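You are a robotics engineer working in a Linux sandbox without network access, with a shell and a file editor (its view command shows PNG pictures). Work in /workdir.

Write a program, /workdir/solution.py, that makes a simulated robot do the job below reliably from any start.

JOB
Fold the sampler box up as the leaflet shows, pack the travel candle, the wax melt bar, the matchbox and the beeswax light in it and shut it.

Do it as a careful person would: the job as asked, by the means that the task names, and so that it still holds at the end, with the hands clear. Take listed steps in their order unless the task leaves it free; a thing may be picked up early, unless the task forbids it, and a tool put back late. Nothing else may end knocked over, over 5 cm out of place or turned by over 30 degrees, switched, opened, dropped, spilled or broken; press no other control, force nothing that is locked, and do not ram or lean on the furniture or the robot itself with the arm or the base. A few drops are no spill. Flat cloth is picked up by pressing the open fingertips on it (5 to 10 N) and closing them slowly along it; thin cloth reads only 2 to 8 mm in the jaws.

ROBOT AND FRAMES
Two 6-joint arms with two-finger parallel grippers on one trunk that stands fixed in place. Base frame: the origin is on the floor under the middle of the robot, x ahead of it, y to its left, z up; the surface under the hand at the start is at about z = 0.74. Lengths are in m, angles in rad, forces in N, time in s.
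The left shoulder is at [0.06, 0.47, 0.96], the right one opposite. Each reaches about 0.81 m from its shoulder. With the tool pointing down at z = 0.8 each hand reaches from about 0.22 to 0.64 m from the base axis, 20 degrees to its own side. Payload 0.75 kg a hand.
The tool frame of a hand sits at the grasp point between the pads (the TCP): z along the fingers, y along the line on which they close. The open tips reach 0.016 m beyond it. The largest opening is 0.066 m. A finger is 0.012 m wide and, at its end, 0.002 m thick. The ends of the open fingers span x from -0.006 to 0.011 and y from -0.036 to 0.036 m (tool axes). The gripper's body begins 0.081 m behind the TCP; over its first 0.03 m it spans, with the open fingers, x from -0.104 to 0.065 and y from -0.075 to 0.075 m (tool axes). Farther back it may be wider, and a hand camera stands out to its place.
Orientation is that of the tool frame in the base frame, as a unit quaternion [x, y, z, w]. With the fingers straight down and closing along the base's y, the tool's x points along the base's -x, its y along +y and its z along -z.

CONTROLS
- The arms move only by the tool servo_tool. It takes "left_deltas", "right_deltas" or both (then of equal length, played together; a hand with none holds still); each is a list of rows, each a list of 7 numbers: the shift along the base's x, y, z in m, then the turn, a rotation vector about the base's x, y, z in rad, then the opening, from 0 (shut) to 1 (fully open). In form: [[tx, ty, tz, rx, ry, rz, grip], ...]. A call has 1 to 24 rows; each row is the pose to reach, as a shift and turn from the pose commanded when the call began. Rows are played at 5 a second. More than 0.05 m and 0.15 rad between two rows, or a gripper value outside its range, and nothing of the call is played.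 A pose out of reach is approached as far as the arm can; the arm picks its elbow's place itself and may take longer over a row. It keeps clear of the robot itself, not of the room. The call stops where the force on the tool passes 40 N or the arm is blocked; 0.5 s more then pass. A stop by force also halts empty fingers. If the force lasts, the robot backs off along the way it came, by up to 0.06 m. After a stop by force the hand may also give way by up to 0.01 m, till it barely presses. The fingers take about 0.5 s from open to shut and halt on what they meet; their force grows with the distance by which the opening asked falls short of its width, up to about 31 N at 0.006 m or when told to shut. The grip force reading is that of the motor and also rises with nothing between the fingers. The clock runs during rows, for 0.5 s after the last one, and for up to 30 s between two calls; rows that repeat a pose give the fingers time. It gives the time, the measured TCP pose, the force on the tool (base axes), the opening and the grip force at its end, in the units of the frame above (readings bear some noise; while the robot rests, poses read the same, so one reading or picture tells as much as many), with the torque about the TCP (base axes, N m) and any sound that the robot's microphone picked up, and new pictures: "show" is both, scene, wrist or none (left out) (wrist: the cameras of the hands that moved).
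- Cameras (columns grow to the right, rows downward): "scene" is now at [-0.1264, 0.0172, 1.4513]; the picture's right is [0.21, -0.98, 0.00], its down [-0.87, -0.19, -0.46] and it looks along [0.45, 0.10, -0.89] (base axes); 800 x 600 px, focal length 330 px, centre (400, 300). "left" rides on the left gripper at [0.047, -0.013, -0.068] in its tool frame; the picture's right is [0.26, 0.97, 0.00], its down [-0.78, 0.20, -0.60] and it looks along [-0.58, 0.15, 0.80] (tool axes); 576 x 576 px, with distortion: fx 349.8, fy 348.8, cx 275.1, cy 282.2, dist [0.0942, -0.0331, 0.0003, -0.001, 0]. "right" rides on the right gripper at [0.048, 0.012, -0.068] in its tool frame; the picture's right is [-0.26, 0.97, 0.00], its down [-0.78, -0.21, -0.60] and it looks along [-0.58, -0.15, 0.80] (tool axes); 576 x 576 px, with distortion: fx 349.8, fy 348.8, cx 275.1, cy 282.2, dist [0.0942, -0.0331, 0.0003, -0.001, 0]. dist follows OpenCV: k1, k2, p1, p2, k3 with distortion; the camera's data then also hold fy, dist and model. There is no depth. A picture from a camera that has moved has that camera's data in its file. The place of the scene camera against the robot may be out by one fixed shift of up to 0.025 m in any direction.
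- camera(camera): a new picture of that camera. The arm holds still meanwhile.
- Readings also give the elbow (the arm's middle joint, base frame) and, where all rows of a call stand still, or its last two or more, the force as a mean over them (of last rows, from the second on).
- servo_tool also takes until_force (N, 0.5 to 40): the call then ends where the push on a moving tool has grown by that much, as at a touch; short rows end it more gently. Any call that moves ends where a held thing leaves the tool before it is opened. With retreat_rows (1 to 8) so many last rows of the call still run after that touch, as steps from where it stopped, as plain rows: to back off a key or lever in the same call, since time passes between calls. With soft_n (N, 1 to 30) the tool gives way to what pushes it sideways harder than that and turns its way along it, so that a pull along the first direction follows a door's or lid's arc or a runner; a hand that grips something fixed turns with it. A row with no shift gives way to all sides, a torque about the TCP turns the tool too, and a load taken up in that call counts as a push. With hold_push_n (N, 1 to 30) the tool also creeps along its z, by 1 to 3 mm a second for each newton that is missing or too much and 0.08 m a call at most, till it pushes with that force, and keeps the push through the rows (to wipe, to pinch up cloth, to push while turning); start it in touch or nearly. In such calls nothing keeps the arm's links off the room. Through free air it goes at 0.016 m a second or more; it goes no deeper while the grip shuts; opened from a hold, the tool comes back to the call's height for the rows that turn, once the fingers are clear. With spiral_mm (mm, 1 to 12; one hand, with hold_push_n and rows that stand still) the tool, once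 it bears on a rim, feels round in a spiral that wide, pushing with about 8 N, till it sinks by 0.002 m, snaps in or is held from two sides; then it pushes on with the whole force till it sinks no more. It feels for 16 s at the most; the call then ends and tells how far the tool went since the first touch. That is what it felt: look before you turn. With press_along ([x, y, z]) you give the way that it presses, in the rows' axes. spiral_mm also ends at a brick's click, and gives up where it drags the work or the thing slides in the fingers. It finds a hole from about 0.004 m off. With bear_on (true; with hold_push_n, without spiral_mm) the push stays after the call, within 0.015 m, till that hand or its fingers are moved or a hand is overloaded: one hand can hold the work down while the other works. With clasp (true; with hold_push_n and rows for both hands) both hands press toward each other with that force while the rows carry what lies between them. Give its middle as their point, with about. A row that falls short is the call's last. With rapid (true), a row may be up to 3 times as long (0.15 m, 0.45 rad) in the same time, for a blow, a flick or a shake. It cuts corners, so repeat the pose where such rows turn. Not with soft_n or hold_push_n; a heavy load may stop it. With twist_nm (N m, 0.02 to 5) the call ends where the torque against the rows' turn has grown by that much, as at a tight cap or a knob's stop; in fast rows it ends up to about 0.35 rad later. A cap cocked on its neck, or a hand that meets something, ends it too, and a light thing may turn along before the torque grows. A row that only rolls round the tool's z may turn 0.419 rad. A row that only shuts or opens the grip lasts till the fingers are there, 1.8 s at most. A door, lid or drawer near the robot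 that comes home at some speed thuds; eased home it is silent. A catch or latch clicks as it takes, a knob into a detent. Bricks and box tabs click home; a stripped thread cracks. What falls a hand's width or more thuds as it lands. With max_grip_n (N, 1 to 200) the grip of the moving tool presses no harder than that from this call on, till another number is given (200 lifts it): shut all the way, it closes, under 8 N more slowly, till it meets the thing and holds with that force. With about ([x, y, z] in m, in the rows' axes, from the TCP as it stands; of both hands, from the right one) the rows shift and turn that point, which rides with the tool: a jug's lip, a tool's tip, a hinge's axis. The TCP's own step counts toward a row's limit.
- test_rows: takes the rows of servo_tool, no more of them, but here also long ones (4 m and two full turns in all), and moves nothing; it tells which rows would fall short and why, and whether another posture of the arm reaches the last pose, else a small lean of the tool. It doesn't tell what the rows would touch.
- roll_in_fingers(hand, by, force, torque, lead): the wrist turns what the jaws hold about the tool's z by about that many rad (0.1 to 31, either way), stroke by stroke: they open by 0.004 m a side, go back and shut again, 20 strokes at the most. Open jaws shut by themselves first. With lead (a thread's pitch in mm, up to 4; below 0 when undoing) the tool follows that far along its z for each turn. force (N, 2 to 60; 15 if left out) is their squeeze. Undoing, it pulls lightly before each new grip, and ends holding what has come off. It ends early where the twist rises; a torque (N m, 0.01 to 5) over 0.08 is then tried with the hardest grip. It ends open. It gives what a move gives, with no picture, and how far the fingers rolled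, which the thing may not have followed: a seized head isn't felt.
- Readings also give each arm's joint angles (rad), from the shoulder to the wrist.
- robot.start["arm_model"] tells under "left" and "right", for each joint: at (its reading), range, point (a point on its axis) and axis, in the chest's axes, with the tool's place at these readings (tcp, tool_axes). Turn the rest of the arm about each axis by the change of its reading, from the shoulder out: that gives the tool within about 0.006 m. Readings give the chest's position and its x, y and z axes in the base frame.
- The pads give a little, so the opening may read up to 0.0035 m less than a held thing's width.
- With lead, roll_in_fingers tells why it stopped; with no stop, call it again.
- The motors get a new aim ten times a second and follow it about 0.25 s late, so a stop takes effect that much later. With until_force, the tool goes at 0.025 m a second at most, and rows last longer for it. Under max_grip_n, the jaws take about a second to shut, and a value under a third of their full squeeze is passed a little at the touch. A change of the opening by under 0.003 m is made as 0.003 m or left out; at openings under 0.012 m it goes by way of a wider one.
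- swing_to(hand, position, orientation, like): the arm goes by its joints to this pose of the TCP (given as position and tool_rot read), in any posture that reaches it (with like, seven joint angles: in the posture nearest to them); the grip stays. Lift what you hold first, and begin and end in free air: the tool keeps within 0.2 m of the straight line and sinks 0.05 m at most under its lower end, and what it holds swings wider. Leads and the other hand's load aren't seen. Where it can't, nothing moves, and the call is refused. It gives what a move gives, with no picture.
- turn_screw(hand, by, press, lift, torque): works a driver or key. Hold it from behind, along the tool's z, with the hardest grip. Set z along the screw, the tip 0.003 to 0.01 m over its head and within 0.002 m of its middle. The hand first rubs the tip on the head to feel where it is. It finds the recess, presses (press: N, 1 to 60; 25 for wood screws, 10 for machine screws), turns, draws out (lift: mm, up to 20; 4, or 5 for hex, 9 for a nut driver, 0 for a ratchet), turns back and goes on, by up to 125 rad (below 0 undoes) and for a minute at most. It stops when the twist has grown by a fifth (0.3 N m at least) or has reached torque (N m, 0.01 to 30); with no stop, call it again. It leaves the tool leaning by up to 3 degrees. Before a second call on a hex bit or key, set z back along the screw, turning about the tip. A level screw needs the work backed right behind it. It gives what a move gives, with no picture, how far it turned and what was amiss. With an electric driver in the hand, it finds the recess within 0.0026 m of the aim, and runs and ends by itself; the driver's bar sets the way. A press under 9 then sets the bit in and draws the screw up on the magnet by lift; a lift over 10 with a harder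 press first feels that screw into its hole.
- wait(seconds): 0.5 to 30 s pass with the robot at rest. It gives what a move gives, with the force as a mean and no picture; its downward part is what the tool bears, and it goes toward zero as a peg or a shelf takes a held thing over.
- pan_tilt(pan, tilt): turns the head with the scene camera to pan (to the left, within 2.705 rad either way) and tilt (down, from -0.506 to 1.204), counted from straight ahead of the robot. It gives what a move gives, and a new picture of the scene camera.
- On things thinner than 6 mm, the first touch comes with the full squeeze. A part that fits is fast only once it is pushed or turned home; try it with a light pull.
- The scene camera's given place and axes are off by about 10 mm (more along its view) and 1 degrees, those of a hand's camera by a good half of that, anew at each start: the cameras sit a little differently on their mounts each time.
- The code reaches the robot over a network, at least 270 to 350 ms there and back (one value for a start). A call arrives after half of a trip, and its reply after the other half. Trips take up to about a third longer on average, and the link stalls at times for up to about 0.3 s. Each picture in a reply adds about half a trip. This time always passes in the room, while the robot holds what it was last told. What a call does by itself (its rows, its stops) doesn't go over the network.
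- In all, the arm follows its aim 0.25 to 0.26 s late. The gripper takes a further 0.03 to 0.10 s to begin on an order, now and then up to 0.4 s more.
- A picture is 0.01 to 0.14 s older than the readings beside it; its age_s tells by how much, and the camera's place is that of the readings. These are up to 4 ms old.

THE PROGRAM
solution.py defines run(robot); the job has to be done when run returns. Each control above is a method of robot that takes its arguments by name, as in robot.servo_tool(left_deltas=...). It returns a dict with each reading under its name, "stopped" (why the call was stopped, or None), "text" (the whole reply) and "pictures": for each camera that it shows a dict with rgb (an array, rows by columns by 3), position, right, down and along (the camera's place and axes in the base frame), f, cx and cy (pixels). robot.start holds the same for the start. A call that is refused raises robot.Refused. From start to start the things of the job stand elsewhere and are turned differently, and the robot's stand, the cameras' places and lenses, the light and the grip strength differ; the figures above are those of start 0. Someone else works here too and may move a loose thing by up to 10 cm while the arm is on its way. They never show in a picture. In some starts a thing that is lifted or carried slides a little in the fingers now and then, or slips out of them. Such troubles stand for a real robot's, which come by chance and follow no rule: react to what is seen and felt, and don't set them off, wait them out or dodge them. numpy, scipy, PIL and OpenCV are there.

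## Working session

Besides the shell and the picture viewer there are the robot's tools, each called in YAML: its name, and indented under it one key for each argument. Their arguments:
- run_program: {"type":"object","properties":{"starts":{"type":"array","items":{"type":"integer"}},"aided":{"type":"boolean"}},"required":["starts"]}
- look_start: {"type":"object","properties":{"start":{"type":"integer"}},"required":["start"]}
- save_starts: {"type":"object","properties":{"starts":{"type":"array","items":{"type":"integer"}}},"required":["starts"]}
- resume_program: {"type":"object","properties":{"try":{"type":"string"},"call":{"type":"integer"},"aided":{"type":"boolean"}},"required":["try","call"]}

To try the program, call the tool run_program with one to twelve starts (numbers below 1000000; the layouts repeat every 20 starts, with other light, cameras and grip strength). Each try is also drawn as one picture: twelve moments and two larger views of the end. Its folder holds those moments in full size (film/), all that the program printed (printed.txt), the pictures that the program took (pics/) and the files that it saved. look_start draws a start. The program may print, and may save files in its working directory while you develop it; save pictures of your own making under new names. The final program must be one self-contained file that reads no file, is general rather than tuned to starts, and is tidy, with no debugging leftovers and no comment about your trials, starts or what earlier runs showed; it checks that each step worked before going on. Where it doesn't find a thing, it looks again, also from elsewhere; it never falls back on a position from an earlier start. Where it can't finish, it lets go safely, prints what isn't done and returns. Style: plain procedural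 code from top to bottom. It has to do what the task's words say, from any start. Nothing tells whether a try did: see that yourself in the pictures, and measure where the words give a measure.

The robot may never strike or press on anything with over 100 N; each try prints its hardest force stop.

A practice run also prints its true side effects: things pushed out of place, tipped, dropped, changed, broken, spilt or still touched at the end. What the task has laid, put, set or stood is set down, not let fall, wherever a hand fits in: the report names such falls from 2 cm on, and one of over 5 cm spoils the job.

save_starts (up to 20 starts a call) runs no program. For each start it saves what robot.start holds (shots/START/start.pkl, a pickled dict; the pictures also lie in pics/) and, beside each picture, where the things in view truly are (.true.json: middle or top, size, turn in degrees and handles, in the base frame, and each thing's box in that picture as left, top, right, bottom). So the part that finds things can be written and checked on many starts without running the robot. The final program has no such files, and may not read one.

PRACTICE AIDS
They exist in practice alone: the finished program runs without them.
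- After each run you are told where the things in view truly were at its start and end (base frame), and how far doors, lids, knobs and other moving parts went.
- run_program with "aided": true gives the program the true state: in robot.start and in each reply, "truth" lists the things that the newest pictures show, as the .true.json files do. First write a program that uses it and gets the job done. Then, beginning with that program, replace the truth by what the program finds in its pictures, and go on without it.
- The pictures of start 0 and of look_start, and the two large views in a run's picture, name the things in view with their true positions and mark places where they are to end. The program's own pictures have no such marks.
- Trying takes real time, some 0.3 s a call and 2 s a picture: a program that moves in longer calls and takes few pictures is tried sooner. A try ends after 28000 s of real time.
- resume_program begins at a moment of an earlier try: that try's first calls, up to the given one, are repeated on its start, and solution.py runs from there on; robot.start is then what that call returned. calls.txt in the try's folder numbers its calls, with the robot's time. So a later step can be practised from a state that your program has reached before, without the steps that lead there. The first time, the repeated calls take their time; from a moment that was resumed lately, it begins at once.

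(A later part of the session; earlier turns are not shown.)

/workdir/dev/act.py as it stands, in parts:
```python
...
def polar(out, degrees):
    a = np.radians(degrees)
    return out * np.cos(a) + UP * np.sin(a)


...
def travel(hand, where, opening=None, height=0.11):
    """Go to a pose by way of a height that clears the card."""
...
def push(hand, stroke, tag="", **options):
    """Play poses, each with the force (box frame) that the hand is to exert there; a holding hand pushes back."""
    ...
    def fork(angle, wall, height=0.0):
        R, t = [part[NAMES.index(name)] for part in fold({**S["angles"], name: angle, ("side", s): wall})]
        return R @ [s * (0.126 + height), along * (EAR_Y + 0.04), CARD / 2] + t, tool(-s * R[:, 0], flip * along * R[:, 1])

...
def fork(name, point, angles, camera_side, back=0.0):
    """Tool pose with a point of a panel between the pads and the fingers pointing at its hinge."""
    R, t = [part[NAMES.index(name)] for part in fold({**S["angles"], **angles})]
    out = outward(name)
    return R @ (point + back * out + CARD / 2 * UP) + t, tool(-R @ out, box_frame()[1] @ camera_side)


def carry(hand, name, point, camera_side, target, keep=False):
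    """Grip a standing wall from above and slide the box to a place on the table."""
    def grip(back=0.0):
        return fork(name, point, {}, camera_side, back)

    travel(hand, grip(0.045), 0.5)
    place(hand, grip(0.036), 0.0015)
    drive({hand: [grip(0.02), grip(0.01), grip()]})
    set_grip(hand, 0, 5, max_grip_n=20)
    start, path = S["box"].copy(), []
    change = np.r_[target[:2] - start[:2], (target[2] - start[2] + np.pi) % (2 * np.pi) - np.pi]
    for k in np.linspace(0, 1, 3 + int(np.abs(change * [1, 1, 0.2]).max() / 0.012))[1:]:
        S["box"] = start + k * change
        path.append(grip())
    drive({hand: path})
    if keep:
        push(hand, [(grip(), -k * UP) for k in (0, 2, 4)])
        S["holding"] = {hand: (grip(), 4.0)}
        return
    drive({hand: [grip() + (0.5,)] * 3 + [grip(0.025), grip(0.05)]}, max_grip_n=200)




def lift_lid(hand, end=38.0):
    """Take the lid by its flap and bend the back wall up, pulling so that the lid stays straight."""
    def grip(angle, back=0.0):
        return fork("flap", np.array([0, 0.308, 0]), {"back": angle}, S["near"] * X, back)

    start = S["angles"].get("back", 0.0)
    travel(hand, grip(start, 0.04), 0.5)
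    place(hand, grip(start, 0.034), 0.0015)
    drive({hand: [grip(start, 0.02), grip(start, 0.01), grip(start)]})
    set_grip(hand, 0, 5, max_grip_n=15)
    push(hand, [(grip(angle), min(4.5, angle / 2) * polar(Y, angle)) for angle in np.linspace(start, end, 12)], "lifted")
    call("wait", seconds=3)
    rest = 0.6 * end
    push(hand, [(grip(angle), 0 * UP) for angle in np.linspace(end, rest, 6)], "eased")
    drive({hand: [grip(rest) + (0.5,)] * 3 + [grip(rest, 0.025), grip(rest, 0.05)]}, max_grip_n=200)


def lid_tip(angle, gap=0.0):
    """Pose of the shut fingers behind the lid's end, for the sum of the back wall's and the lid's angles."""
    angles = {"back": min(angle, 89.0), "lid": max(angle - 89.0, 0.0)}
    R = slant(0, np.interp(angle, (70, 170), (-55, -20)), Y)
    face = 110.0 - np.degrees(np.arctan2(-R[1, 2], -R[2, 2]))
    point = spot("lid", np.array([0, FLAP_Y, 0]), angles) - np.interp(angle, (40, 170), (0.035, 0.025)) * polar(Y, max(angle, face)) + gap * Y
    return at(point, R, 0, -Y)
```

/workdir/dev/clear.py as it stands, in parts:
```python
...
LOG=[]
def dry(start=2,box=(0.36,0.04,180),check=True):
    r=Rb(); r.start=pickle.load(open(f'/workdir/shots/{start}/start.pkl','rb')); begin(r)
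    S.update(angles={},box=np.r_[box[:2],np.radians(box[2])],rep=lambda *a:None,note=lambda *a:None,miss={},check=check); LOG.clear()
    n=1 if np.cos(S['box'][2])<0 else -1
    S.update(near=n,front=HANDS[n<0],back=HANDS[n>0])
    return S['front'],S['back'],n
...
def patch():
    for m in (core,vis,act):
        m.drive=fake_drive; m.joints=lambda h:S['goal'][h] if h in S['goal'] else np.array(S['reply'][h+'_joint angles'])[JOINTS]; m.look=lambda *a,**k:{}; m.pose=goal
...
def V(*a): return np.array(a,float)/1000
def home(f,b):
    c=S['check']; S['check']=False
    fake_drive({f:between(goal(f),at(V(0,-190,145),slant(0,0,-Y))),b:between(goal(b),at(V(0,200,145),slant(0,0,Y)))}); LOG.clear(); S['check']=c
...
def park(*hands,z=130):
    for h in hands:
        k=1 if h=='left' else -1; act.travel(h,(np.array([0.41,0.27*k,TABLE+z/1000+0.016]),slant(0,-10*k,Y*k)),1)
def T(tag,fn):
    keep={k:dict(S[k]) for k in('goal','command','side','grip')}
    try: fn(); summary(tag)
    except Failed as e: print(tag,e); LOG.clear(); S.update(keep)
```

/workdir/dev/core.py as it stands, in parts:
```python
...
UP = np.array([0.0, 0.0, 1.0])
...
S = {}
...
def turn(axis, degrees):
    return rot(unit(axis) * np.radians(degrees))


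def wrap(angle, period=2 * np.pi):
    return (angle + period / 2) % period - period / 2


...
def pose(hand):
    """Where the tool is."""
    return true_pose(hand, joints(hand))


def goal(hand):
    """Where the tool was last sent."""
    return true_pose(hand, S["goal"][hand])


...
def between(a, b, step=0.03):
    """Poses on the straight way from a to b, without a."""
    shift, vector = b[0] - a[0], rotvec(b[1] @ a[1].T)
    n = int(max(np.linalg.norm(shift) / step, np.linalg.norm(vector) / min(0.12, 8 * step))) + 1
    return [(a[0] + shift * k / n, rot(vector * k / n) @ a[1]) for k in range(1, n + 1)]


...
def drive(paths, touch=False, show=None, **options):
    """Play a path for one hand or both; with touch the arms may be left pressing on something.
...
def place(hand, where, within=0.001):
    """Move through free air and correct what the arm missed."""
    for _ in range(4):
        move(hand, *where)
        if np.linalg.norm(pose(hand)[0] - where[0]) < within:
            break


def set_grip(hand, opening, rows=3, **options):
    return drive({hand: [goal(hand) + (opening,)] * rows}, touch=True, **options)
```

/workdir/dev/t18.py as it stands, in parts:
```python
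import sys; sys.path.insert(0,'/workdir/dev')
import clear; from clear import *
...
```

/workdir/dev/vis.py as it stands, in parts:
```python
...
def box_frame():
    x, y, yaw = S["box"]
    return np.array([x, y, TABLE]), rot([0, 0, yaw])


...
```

resume_program:
  try: "073_start2"
  call: 564
  aided: true

```text
start 2: the program ran to its end; ended at 1290 s after 21 calls; force stops 0; side effects: sampler front is still touched; sampler inner is still touched; picture: runs/075_start2/film.png
truly, at the start (base frame, m): sampler box middle [0.409, 0.002, 0.741], turned -174.0 degrees; travel candle middle [0.472, -0.392, 0.75], turned -117.0 degrees; sampler box inside top [0.409, 0.0, 0.743], turned -174.0 degrees; wax melt bar middle [0.298, -0.356, 0.749], turned -61.0 degrees; matchbox middle [0.671, -0.171, 0.748], turned 128.0 degrees; beeswax light middle [0.515, 0.232, 0.749], turned 166.0 degrees; sampler box right side middle [0.299, -0.009, 0.741], turned to 0.0 degrees (shut 90.0, open 0.0); sampler box front wall middle [0.398, 0.108, 0.741], turned to -0.0 degrees (shut 90.0, open 0.0); sampler box right front ear middle [0.288, 0.098, 0.741], turned to -0.0 degrees (shut 90.0, open 0.0); sampler box right lid wing middle [0.33, -0.218, 0.741], turned to 0.0 degrees (shut 90.0, open 0.0); sampler box wall top middle [0.396, 0.135, 0.741], turned to -0.0 degrees (shut 90.0, open 0.0); sampler box lid middle [0.43, -0.204, 0.741], turned to 0.0 degrees (shut 90.0, open 0.0); sampler box inner wall middle [0.393, 0.163, 0.741], turned to 0.0 degrees (shut 90.0, open 0.0); sampler box right back ear middle [0.31, -0.114, 0.741], turned to 0.0 degrees (shut 90.0, open 0.0); sampler box back wall middle [0.42, -0.104, 0.741], turned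 to -0.0 degrees (shut 90.0, open 0.0); sampler box lid flap middle [0.44, -0.3, 0.741], turned to 0.0 degrees (shut 90.0, open 0.0)
truly, at the end (base frame, m): sampler box middle [0.385, 0.007, 0.741], turned 180.0 degrees; travel candle middle [0.472, -0.392, 0.75], turned -117.0 degrees; sampler box inside top [0.385, 0.005, 0.743], turned 180.0 degrees; wax melt bar middle [0.361, -0.439, 0.749], turned -84.0 degrees; matchbox middle [0.671, -0.171, 0.748], turned 128.0 degrees; beeswax light middle [0.419, 0.42, 0.749], turned 166.0 degrees; sampler box inner wall middle [0.386, 0.082, 0.767], turned to 93.5 degrees (shut 90.0, open 0.0); sampler box front wall middle [0.386, 0.089, 0.766], turned to 89.5 degrees (shut 90.0, open 0.0); sampler box wall top middle [0.386, 0.086, 0.791], turned to 87.0 degrees (shut 90.0, open 0.0); sampler box right front ear middle [0.328, 0.086, 0.766], turned to 89.6 degrees (shut 90.0, open 0.0); sampler box left front ear middle [0.443, 0.085, 0.765], turned to 89.6 degrees (shut 90.0, open 0.0); sampler box right side middle [0.299, 0.008, 0.766], turned to 89.6 degrees (shut 90.0, open 0.0); sampler box left side middle [0.471, 0.007, 0.766], turned to 91.3 degrees (shut 90.0, open 0.0); sampler box left back ear middle [0.443, -0.073, 0.765], turned to 85.7 degrees (shut 90.0, open 0.0); sampler box right back ear middle [0.325, -0.075, 0.766], turned to 80.1 degrees (shut 90.0, open 0.0); sampler box back wall middle [0.385, -0.099, 0.741], turned to 0.0 degrees (shut 90.0, open 0.0)
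truly, parts that move: sampler box right side turns from 90 (shut) to 0 (open) degrees: 0 at the start, 0 to 90.4 on the way, 89.6 at the end; sampler box front wall turns from 90 (shut) to 0 (open) degrees: -0 at the start, -0 to 90.5 on the way, 89.5 at the end; sampler box right front ear turns from 90 (shut) to 0 (open) degrees: -0 at the start, -0 to 89.6 on the way, 89.6 at the end; sampler box right lid wing turns from 90 (shut) to 0 (open) degrees: 0 at the start, 0 to 87.3 on the way, 87.3 at the end; sampler box wall top turns from 90 (shut) to 0 (open) degrees: -0 at the start, -0 to 87 on the way, 87 at the end; sampler box lid turns from 90 (shut) to 0 (open) degrees: 0 at the start, -0.2 to 15 on the way, 1.5 at the end; sampler box inner wall turns from 90 (shut) to 0 (open) degrees: 0 at the start, 0 to 93.6 on the way, 93.5 at the end; sampler box right back ear turns from 90 (shut) to 0 (open) degrees: 0 at the start, 0 to 80.1 on the way, 80.1 at the end
#566 look l 0.94 rot=(0.1 -0.1 -0.3) d=(0.9 -4.9 -1.0)  TRUE wing-=88 box=(402 22 1) -180
#574 look r 0.69 rot=(0.5 -0.7 -0.3) d=(-3.4 -4.4 -3.9)  TRUE  box=(387 5 1) 180
== saved a at call 574 t=1260.0
#579 lifted r tip=(-4.3 242.6 137.2) miss=(1.0 -0.9 -0.4) F=(7 7 -0) w=2.0  TRUE lid=15 flap=101 box=(388 5 11) -179 tilt=7
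#581 eased r tip=(3.1 262.3 86.3) miss=(0.1 -1.0 -0.6) F=(-4 -5 -4) w=2.0  TRUE lid=12 flap=97 box=(386 7 3) 180 tilt=2
#584 look r 0.80 rot=(0.0 0.2 0.5) d=(2.1 -1.5 -1.1) back=-3[16, 16] lid=6[0, 0] TRUE  box=(385 7 0) 180
== saved b at call 585 t=1288.4
== saved z at call 585 t=1288.4
```

```bash
cd /workdir; python3 - <<'E'
s=open('dev/act.py').read()
a=s.index('def carry('); b=s.index('def lift_lid')
s=s[:a]+'''def clamp(hand, name, point, camera_side, tilt=0.0, force=0.0):
    """Grip a standing wall from above, leaning along it, and bear down on it."""
    p, R = fork(name, point, {}, camera_side)
    R = turn(R[:, 1], tilt) @ R
    travel(hand, (p + 0.045 * UP, R), 0.5)
    place(hand, (p + 0.036 * UP, R), 0.0015)
    drive({hand: [(p + z * UP, R) for z in (0.02, 0.01, 0)]})
    set_grip(hand, 0, 5, max_grip_n=22)
    if force:
        push(hand, [((p, R), -share * force * UP) for share in (0, 0.5, 1)])
        S["holding"] = {hand: ((p, R), force)}


def unclamp(hand):
    S["holding"] = {}
    p, R = pose(hand)
    drive({hand: [(p, R)] + [(p, R, 0.45)] * 3 + [(p + z * UP, R) for z in (0.02, 0.045)]}, max_grip_n=200)


def carry(hand, name, point, camera_side, target):
    """Grip a standing wall from above and slide the box to a place on the table."""
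    clamp(hand, name, point, camera_side)
    start, path = S["box"].copy(), []
    change = np.r_[target[:2] - start[:2], wrap(target[2] - start[2])]
    for k in np.linspace(0, 1, 3 + int(np.abs(change * [1, 1, 0.2]).max() / 0.012))[1:]:
        S["box"] = start + k * change
        path.append(fork(name, point, {}, camera_side))
    drive({hand: path})
    unclamp(hand)


'''+s[b:]
s=s.replace("min(4.5, angle / 2) * polar(Y, angle)","min(4.0, angle / 2) * polar(Y, angle)")
open('dev/act.py','w').write(s)
E
cat > dev/t19.py <<'E'
import sys,json; sys.path.insert(0,'/workdir/dev')
import clear; from clear import *
clear.patch(); from act import *; import act
act.call=lambda *a,**k:None
for start,m in ((2,1),(1,-1)):
 for side,tilt,yy in ((Y,15,45),(Y,25,45),(-Y,-25,45)):
  f,b,n=dry(start,(0.385,0,180 if m>0 else 0)); home(f,b); park(f,b); LOG.clear()
  S['angles']={('side',n):90,('side',-n):90,**{(e+' ear',s):85 for e in('front','back') for s in(1,-1)},'front':90,'top':90,'inner':90,'flap':99,('wing',1):90,('wing',-1):90}
  T('clamp',lambda:clamp(f,('side',n),V(124*n,yy,0),side,tilt,10)); print((goal(f)[1][:,2]@box_frame()[1]).round(2))
  T('lift',lambda:lift_lid(b)); S['angles']['back']=22
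  T('un',lambda:(unclamp(f),park(b,z=200)))
  T('clamp',lambda:clamp(f,'front',V(0,-112,0),n*X,0,4))
  T('trav',lambda:travel(b,lid_tip(22,0.03),0,0.17))
  for a in (22,40,60,90,100,110):
    S['angles'].update(back=min(a,89),lid=max(a-89,0)); T(f'a{a}',lambda:act.drive({b:between(goal(b),lid_tip(a))[-1:]}))
  T('park',lambda:(unclamp(f),park(f)))
E
python3 dev/t19.py | grep -v '| $'
```

```text
[ 0.01  0.21 -0.98]
park | card l=2(flap)
[ 0.01  0.38 -0.93]
park | card l=2(flap)
clamp | card l=14(('side', 1))
[ 0.01  0.38 -0.93]
lift | card l=12(('side', 1))
un | card l=14(('side', 1))
park | card l=2(flap)
[-0.01  0.21 -0.98]
park | card r=2(flap)
[-0.01  0.38 -0.93]
park | card r=2(flap)
clamp | card r=14(('side', -1))
[-0.01  0.38 -0.93]
lift | card r=12(('side', -1))
un | card r=14(('side', -1))
park | card r=2(flap)
```

```bash
cd /workdir; ls dev; wc -l dev/*.py; cat dev/core.py
```

```text
__pycache__
act.py
act_old.py
clear.py
common.py
core.py
dbg.py
ex.py
kin.py
last.sh
mont.py
mot.py
t1.py
t10.py
t11.py
t12.py
t13.py
t14.py
t15.py
t16.py
t17.py
t18.py
t19.py
t2.py
t3.py
t4.py
t5.py
t6.py
t7.py
t8.py
t9.py
vis.py
   335 dev/act.py
   317 dev/act_old.py
   121 dev/clear.py
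    28 dev/common.py
   267 dev/core.py
    48 dev/dbg.py
    41 dev/ex.py
    25 dev/kin.py
    21 dev/mont.py
    61 dev/mot.py
    18 dev/t1.py
    18 dev/t10.py
    10 dev/t11.py
    21 dev/t12.py
    15 dev/t13.py
    13 dev/t14.py
    12 dev/t15.py
    13 dev/t16.py
    15 dev/t17.py
    24 dev/t18.py
    16 dev/t19.py
    18 dev/t2.py
    68 dev/t3.py
    21 dev/t4.py
    24 dev/t5.py
    31 dev/t6.py
    20 dev/t7.py
    56 dev/t8.py
    13 dev/t9.py
   355 dev/vis.py
  2045 total
import re

import numpy as np
import cv2
from scipy.ndimage import map_coordinates
from scipy.optimize import least_squares
from scipy.spatial.transform import Rotation

HANDS = ("left", "right")
TABLE = 0.74
OPENING = 0.0659
DOWN = np.diag([-1.0, 1.0, -1.0])
UP = np.array([0.0, 0.0, 1.0])
JOINTS = [0, 1, 3, 4, 5, 6]
STIFFNESS = np.array([80.0, 220.0, 220.0, 15.0, 80.0, 12.0])
S = {}


class Failed(Exception):
    """A step could not be done."""


# ---------------------------------------------------------------- geometry

def unit(v):
    v = np.asarray(v, float)
    return v / np.linalg.norm(v, axis=-1, keepdims=True)


def rot(vector):
    return cv2.Rodrigues(np.asarray(vector, float))[0]


def rotvec(R):
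    return Rotation.from_matrix(R).as_rotvec()


def turn(axis, degrees):
    return rot(unit(axis) * np.radians(degrees))


def wrap(angle, period=2 * np.pi):
    return (angle + period / 2) % period - period / 2


def tool(along, x_hint):
    """Tool orientation with the fingers pointing along a direction."""
    z = unit(along)
    x = unit(np.asarray(x_hint, float) - z * (z @ x_hint))
    return np.c_[x, np.cross(z, x), z]


# ---------------------------------------------------------------- arms

def shoulder(hand):
    return S["arm"][hand]["point"][0]


def forward(hand, q):
    """Tool position and axes, joint points and joint axes for six joint angles."""
    m = S["arm"][hand]
    R, t, points, axes = np.eye(3), np.zeros(3), [], []
    for point, axis, angle in zip(m["point"], m["axis"], q - m["at"]):
        points.append(R @ point + t)
        axes.append(R @ axis)
        step = rot(axis * angle)
        t = t + R @ (point - step @ point)
        R = R @ step
    return R @ m["tcp"] + t, R @ m["axes"], np.array(points), np.array(axes)


def inverse(hand, q, p, R):
    """Joint angles near q for a tool pose, and how far they fall short."""
    low, high = S["arm"][hand]["range"].T
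    for _ in range(40):
        p1, R1, points, axes = forward(hand, q)
        error = np.r_[p - p1, 0.2 * cv2.Rodrigues(R @ R1.T)[0].ravel()]
        if np.linalg.norm(error) < 5e-5:
            break
        jac = np.vstack([np.cross(axes, p1 - points).T, 0.2 * axes.T])
        step = jac.T @ np.linalg.solve(jac @ jac.T + 1e-5 * np.eye(6), error)
        q = np.clip(q + step * min(1.0, 0.25 / (np.abs(step).max() + 1e-12)), low, high)
    return q, np.linalg.norm(error)


def joint_lead(hand, q, side):
    """How far each joint's command has to lead it against friction and sag."""
    p, _, points, axes = forward(hand, q)
    lever = 0.4 * (points[1] + points[2]) + 0.35 * (points[2] + points[4]) + 0.45 * (points[4] + p) - 2.4 * points[1]
    load = 9.81 * axes[1] @ np.cross(UP, lever)
    lead = side * np.array([0.003, 0.0085 + 0.0016 * abs(load), 0.009, 0.0032, 0.0055, 0.0033]) * S["friction"][hand]
    lead[1] -= 0.0034 * load
    return lead


def joints(hand):
    """Measured joint angles, refined by the finer pose reading."""
    q = np.array(S["reply"][hand + "_joint angles"])[JOINTS]
    R = Rotation.from_quat(S["reply"][hand + "_tool_rot"]).as_matrix()
    return inverse(hand, q, np.array(S["reply"][hand + "_position"]), R)[0]


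def true_pose(hand, q):
    p, R = forward(hand, q)[:2]
    return p + S["shift"][hand], S["twist"][hand] @ R


def pose(hand):
    """Where the tool is."""
    return true_pose(hand, joints(hand))


def goal(hand):
    """Where the tool was last sent."""
    return true_pose(hand, S["goal"][hand])


def solve(hand, q, p, R):
    return inverse(hand, q, p - S["shift"][hand], S["twist"][hand].T @ R)


def pushing(hand, where, force, torque=np.zeros(3)):
    """Where to send the tool so that, held up at a pose, its fingertips push with a force and a torque."""
    q, short = solve(hand, S["goal"][hand], *where[:2])
    if short > 0.004:
        print("   SHORT", hand, round(short, 3))
    p, R, points, axes = forward(hand, q)
    return true_pose(hand, q + (np.cross(axes, p + 0.016 * R[:, 2] - points) @ force + axes @ torque) / STIFFNESS) + where[2:]


def call(name, **arguments):
    S["reply"] = {**S["reply"], **getattr(S["robot"], name)(**arguments)}
    S["calls"] += 1
    return S["reply"]


def begin(robot):
    start = robot.start
    S.update(robot=robot, reply=start, calls=0, arm={}, shift={}, twist={}, goal={}, command={}, side={},
             grip={}, mount={}, given={}, friction={}, miss={}, holding={})
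    chest = np.array(start["chest position"])
    for hand in HANDS:
        m = start["arm_model"][hand]
        S["arm"][hand] = dict(point=np.array(m["point"])[JOINTS] + chest, axis=unit(np.array(m["axis"])[JOINTS]),
                              at=np.array(m["at"])[JOINTS], range=np.array(m["range"])[JOINTS] + [0.04, -0.04],
                              tcp=np.array(m["tcp"]) + chest, axes=Rotation.from_matrix(np.array(m["tool_axes"]).T).as_matrix())
        S["shift"][hand], S["twist"][hand], S["friction"][hand] = np.zeros(3), np.eye(3), 1.0
        S["grip"][hand] = min(1.0, start[hand + "_width"] / OPENING)
        anchor(hand, np.zeros(6))
        picture, (p, R) = start["pictures"][hand], pose(hand)
        S["given"][hand] = ((picture["position"] - p) @ R, R.T @ camera_axes(picture))


def camera_axes(picture):
    return Rotation.from_matrix(np.c_[picture["right"], picture["down"], picture["along"]]).as_matrix()


def anchor(hand, side):
    """Take the measured posture as the one that the present command stands for."""
    S["side"][hand] = side
    S["goal"][hand] = q = joints(hand)
    S["command"][hand] = q + joint_lead(hand, q, side)


def between(a, b, step=0.03):
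    """Poses on the straight way from a to b, without a."""
    shift, vector = b[0] - a[0], rotvec(b[1] @ a[1].T)
    n = int(max(np.linalg.norm(shift) / step, np.linalg.norm(vector) / min(0.12, 8 * step))) + 1
    return [(a[0] + shift * k / n, rot(vector * k / n) @ a[1]) for k in range(1, n + 1)]


def plan(hand, path):
    """Joint commands for a path, each joint led by its friction in the way that it is about to go."""
    q = held = S["goal"][hand]
    side, grip, steps = S["side"][hand], S["grip"][hand], []
    for point in path:
        target, short = solve(hand, q, point[0], point[1])
        if short > 0.002:
            raise Failed(f"the {hand} hand cannot reach {np.round(point[0], 3)}")
        moving = ((np.abs(target - held) > 0.0012) | ((target - held) * side > 0)) & (hand not in S["holding"])
        side, held = np.where(moving, np.sign(target - held), side), np.where(moving, target, held)
        if not steps:
            steps.append((q + joint_lead(hand, q, side), q, side, grip))
        q, grip = target, point[2] if len(point) > 2 else grip
        steps.append((q + joint_lead(hand, q, side), q, side, grip))
    return steps


def bridge(last, aims):
    """Rows, short enough for the controls, that lead from one set of joint commands to the next."""
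    n = 1
    for hand, aim in aims.items():
        (p0, R0), (p1, R1) = forward(hand, last[hand][0])[:2], forward(hand, aim[0])[:2]
        n = max(n, 1 + int(max(np.linalg.norm(p1 - p0) / 0.046, np.linalg.norm(rotvec(R1 @ R0.T)) / 0.138,
                               np.abs(aim[0] - last[hand][0]).max() / 0.25)))
    return [{hand: (*[a + (b - a) * k for a, b in zip(last[hand][:2], aim)], *aim[2:]) for hand, aim in aims.items()}
            for k in np.arange(1, n + 1) / n]


def schedule(paths):
    """Rows in which the hands pass the points of their paths together."""
    plans = {hand: plan(hand, path) for hand, path in paths.items()}
    last, rows = {hand: (S["command"][hand], S["goal"][hand]) for hand in plans}, []
    for index in range(max(len(steps) for steps in plans.values())):
        aims = {hand: steps[min(index, len(steps) - 1)] for hand, steps in plans.items()}
        rows, last = rows + bridge(last, aims), aims
    return rows


def drive(paths, touch=False, show=None, **options):
    """Play a path for one hand or both; with touch the arms may be left pressing on something.

    Returns whether it ran to its end. Card that slides from between the fingers does not end a path with touch."""
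    rows = schedule(paths)
    while rows:
        part = rows[:24]
        arguments = dict(options, **({"show": show} if show and len(rows) <= 24 else {}))
        for hand in paths:
            p0, R0 = forward(hand, S["command"][hand])[:2]
            deltas = arguments[hand + "_deltas"] = []
            for row in part:
                S["command"][hand], S["goal"][hand], S["side"][hand], S["grip"][hand] = row[hand]
                p, R = forward(hand, S["command"][hand])[:2]
                deltas.append([float(v) for v in (*(p - p0), *rotvec(R @ R0.T), S["grip"][hand])])
        stopped = call("servo_tool", **arguments)["stopped"]
        S["heard"] = S.get("heard", "") + S["reply"]["text"]
        if not stopped:
            rows = rows[24:]
            continue
        print("stopped:", stopped[:70])
        for hand in HANDS:
            anchor(hand, np.zeros(6))
        row = re.search(r"row (\d+).*held thing", stopped)
        if not (touch and row):
            return False
        rows = rows[min(int(row[1]), len(part)) - 1:]
        rows = bridge({hand: (S["command"][hand], S["goal"][hand]) for hand in paths}, rows[0]) + rows[1:]
    S["miss"].update({hand: pose(hand)[0] - goal(hand)[0] for hand in paths})
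    if not touch:
        for hand in paths:
            anchor(hand, S["side"][hand])
    return True


def move(hand, p, R=None, grip=None, step=0.03, **options):
    """Straight move of the tool."""
    start = goal(hand)
    path = between(start, (np.asarray(p, float), start[1] if R is None else R), step)
    if grip is not None:
        path = [point + (grip,) for point in path]
    return drive({hand: path}, **options)


def shift(hand, by, **options):
    return move(hand, goal(hand)[0] + by, **options)


def place(hand, where, within=0.001):
    """Move through free air and correct what the arm missed."""
    for _ in range(4):
        move(hand, *where)
        if np.linalg.norm(pose(hand)[0] - where[0]) < within:
            break


def set_grip(hand, opening, rows=3, **options):
    return drive({hand: [goal(hand) + (opening,)] * rows}, touch=True, **options)
```

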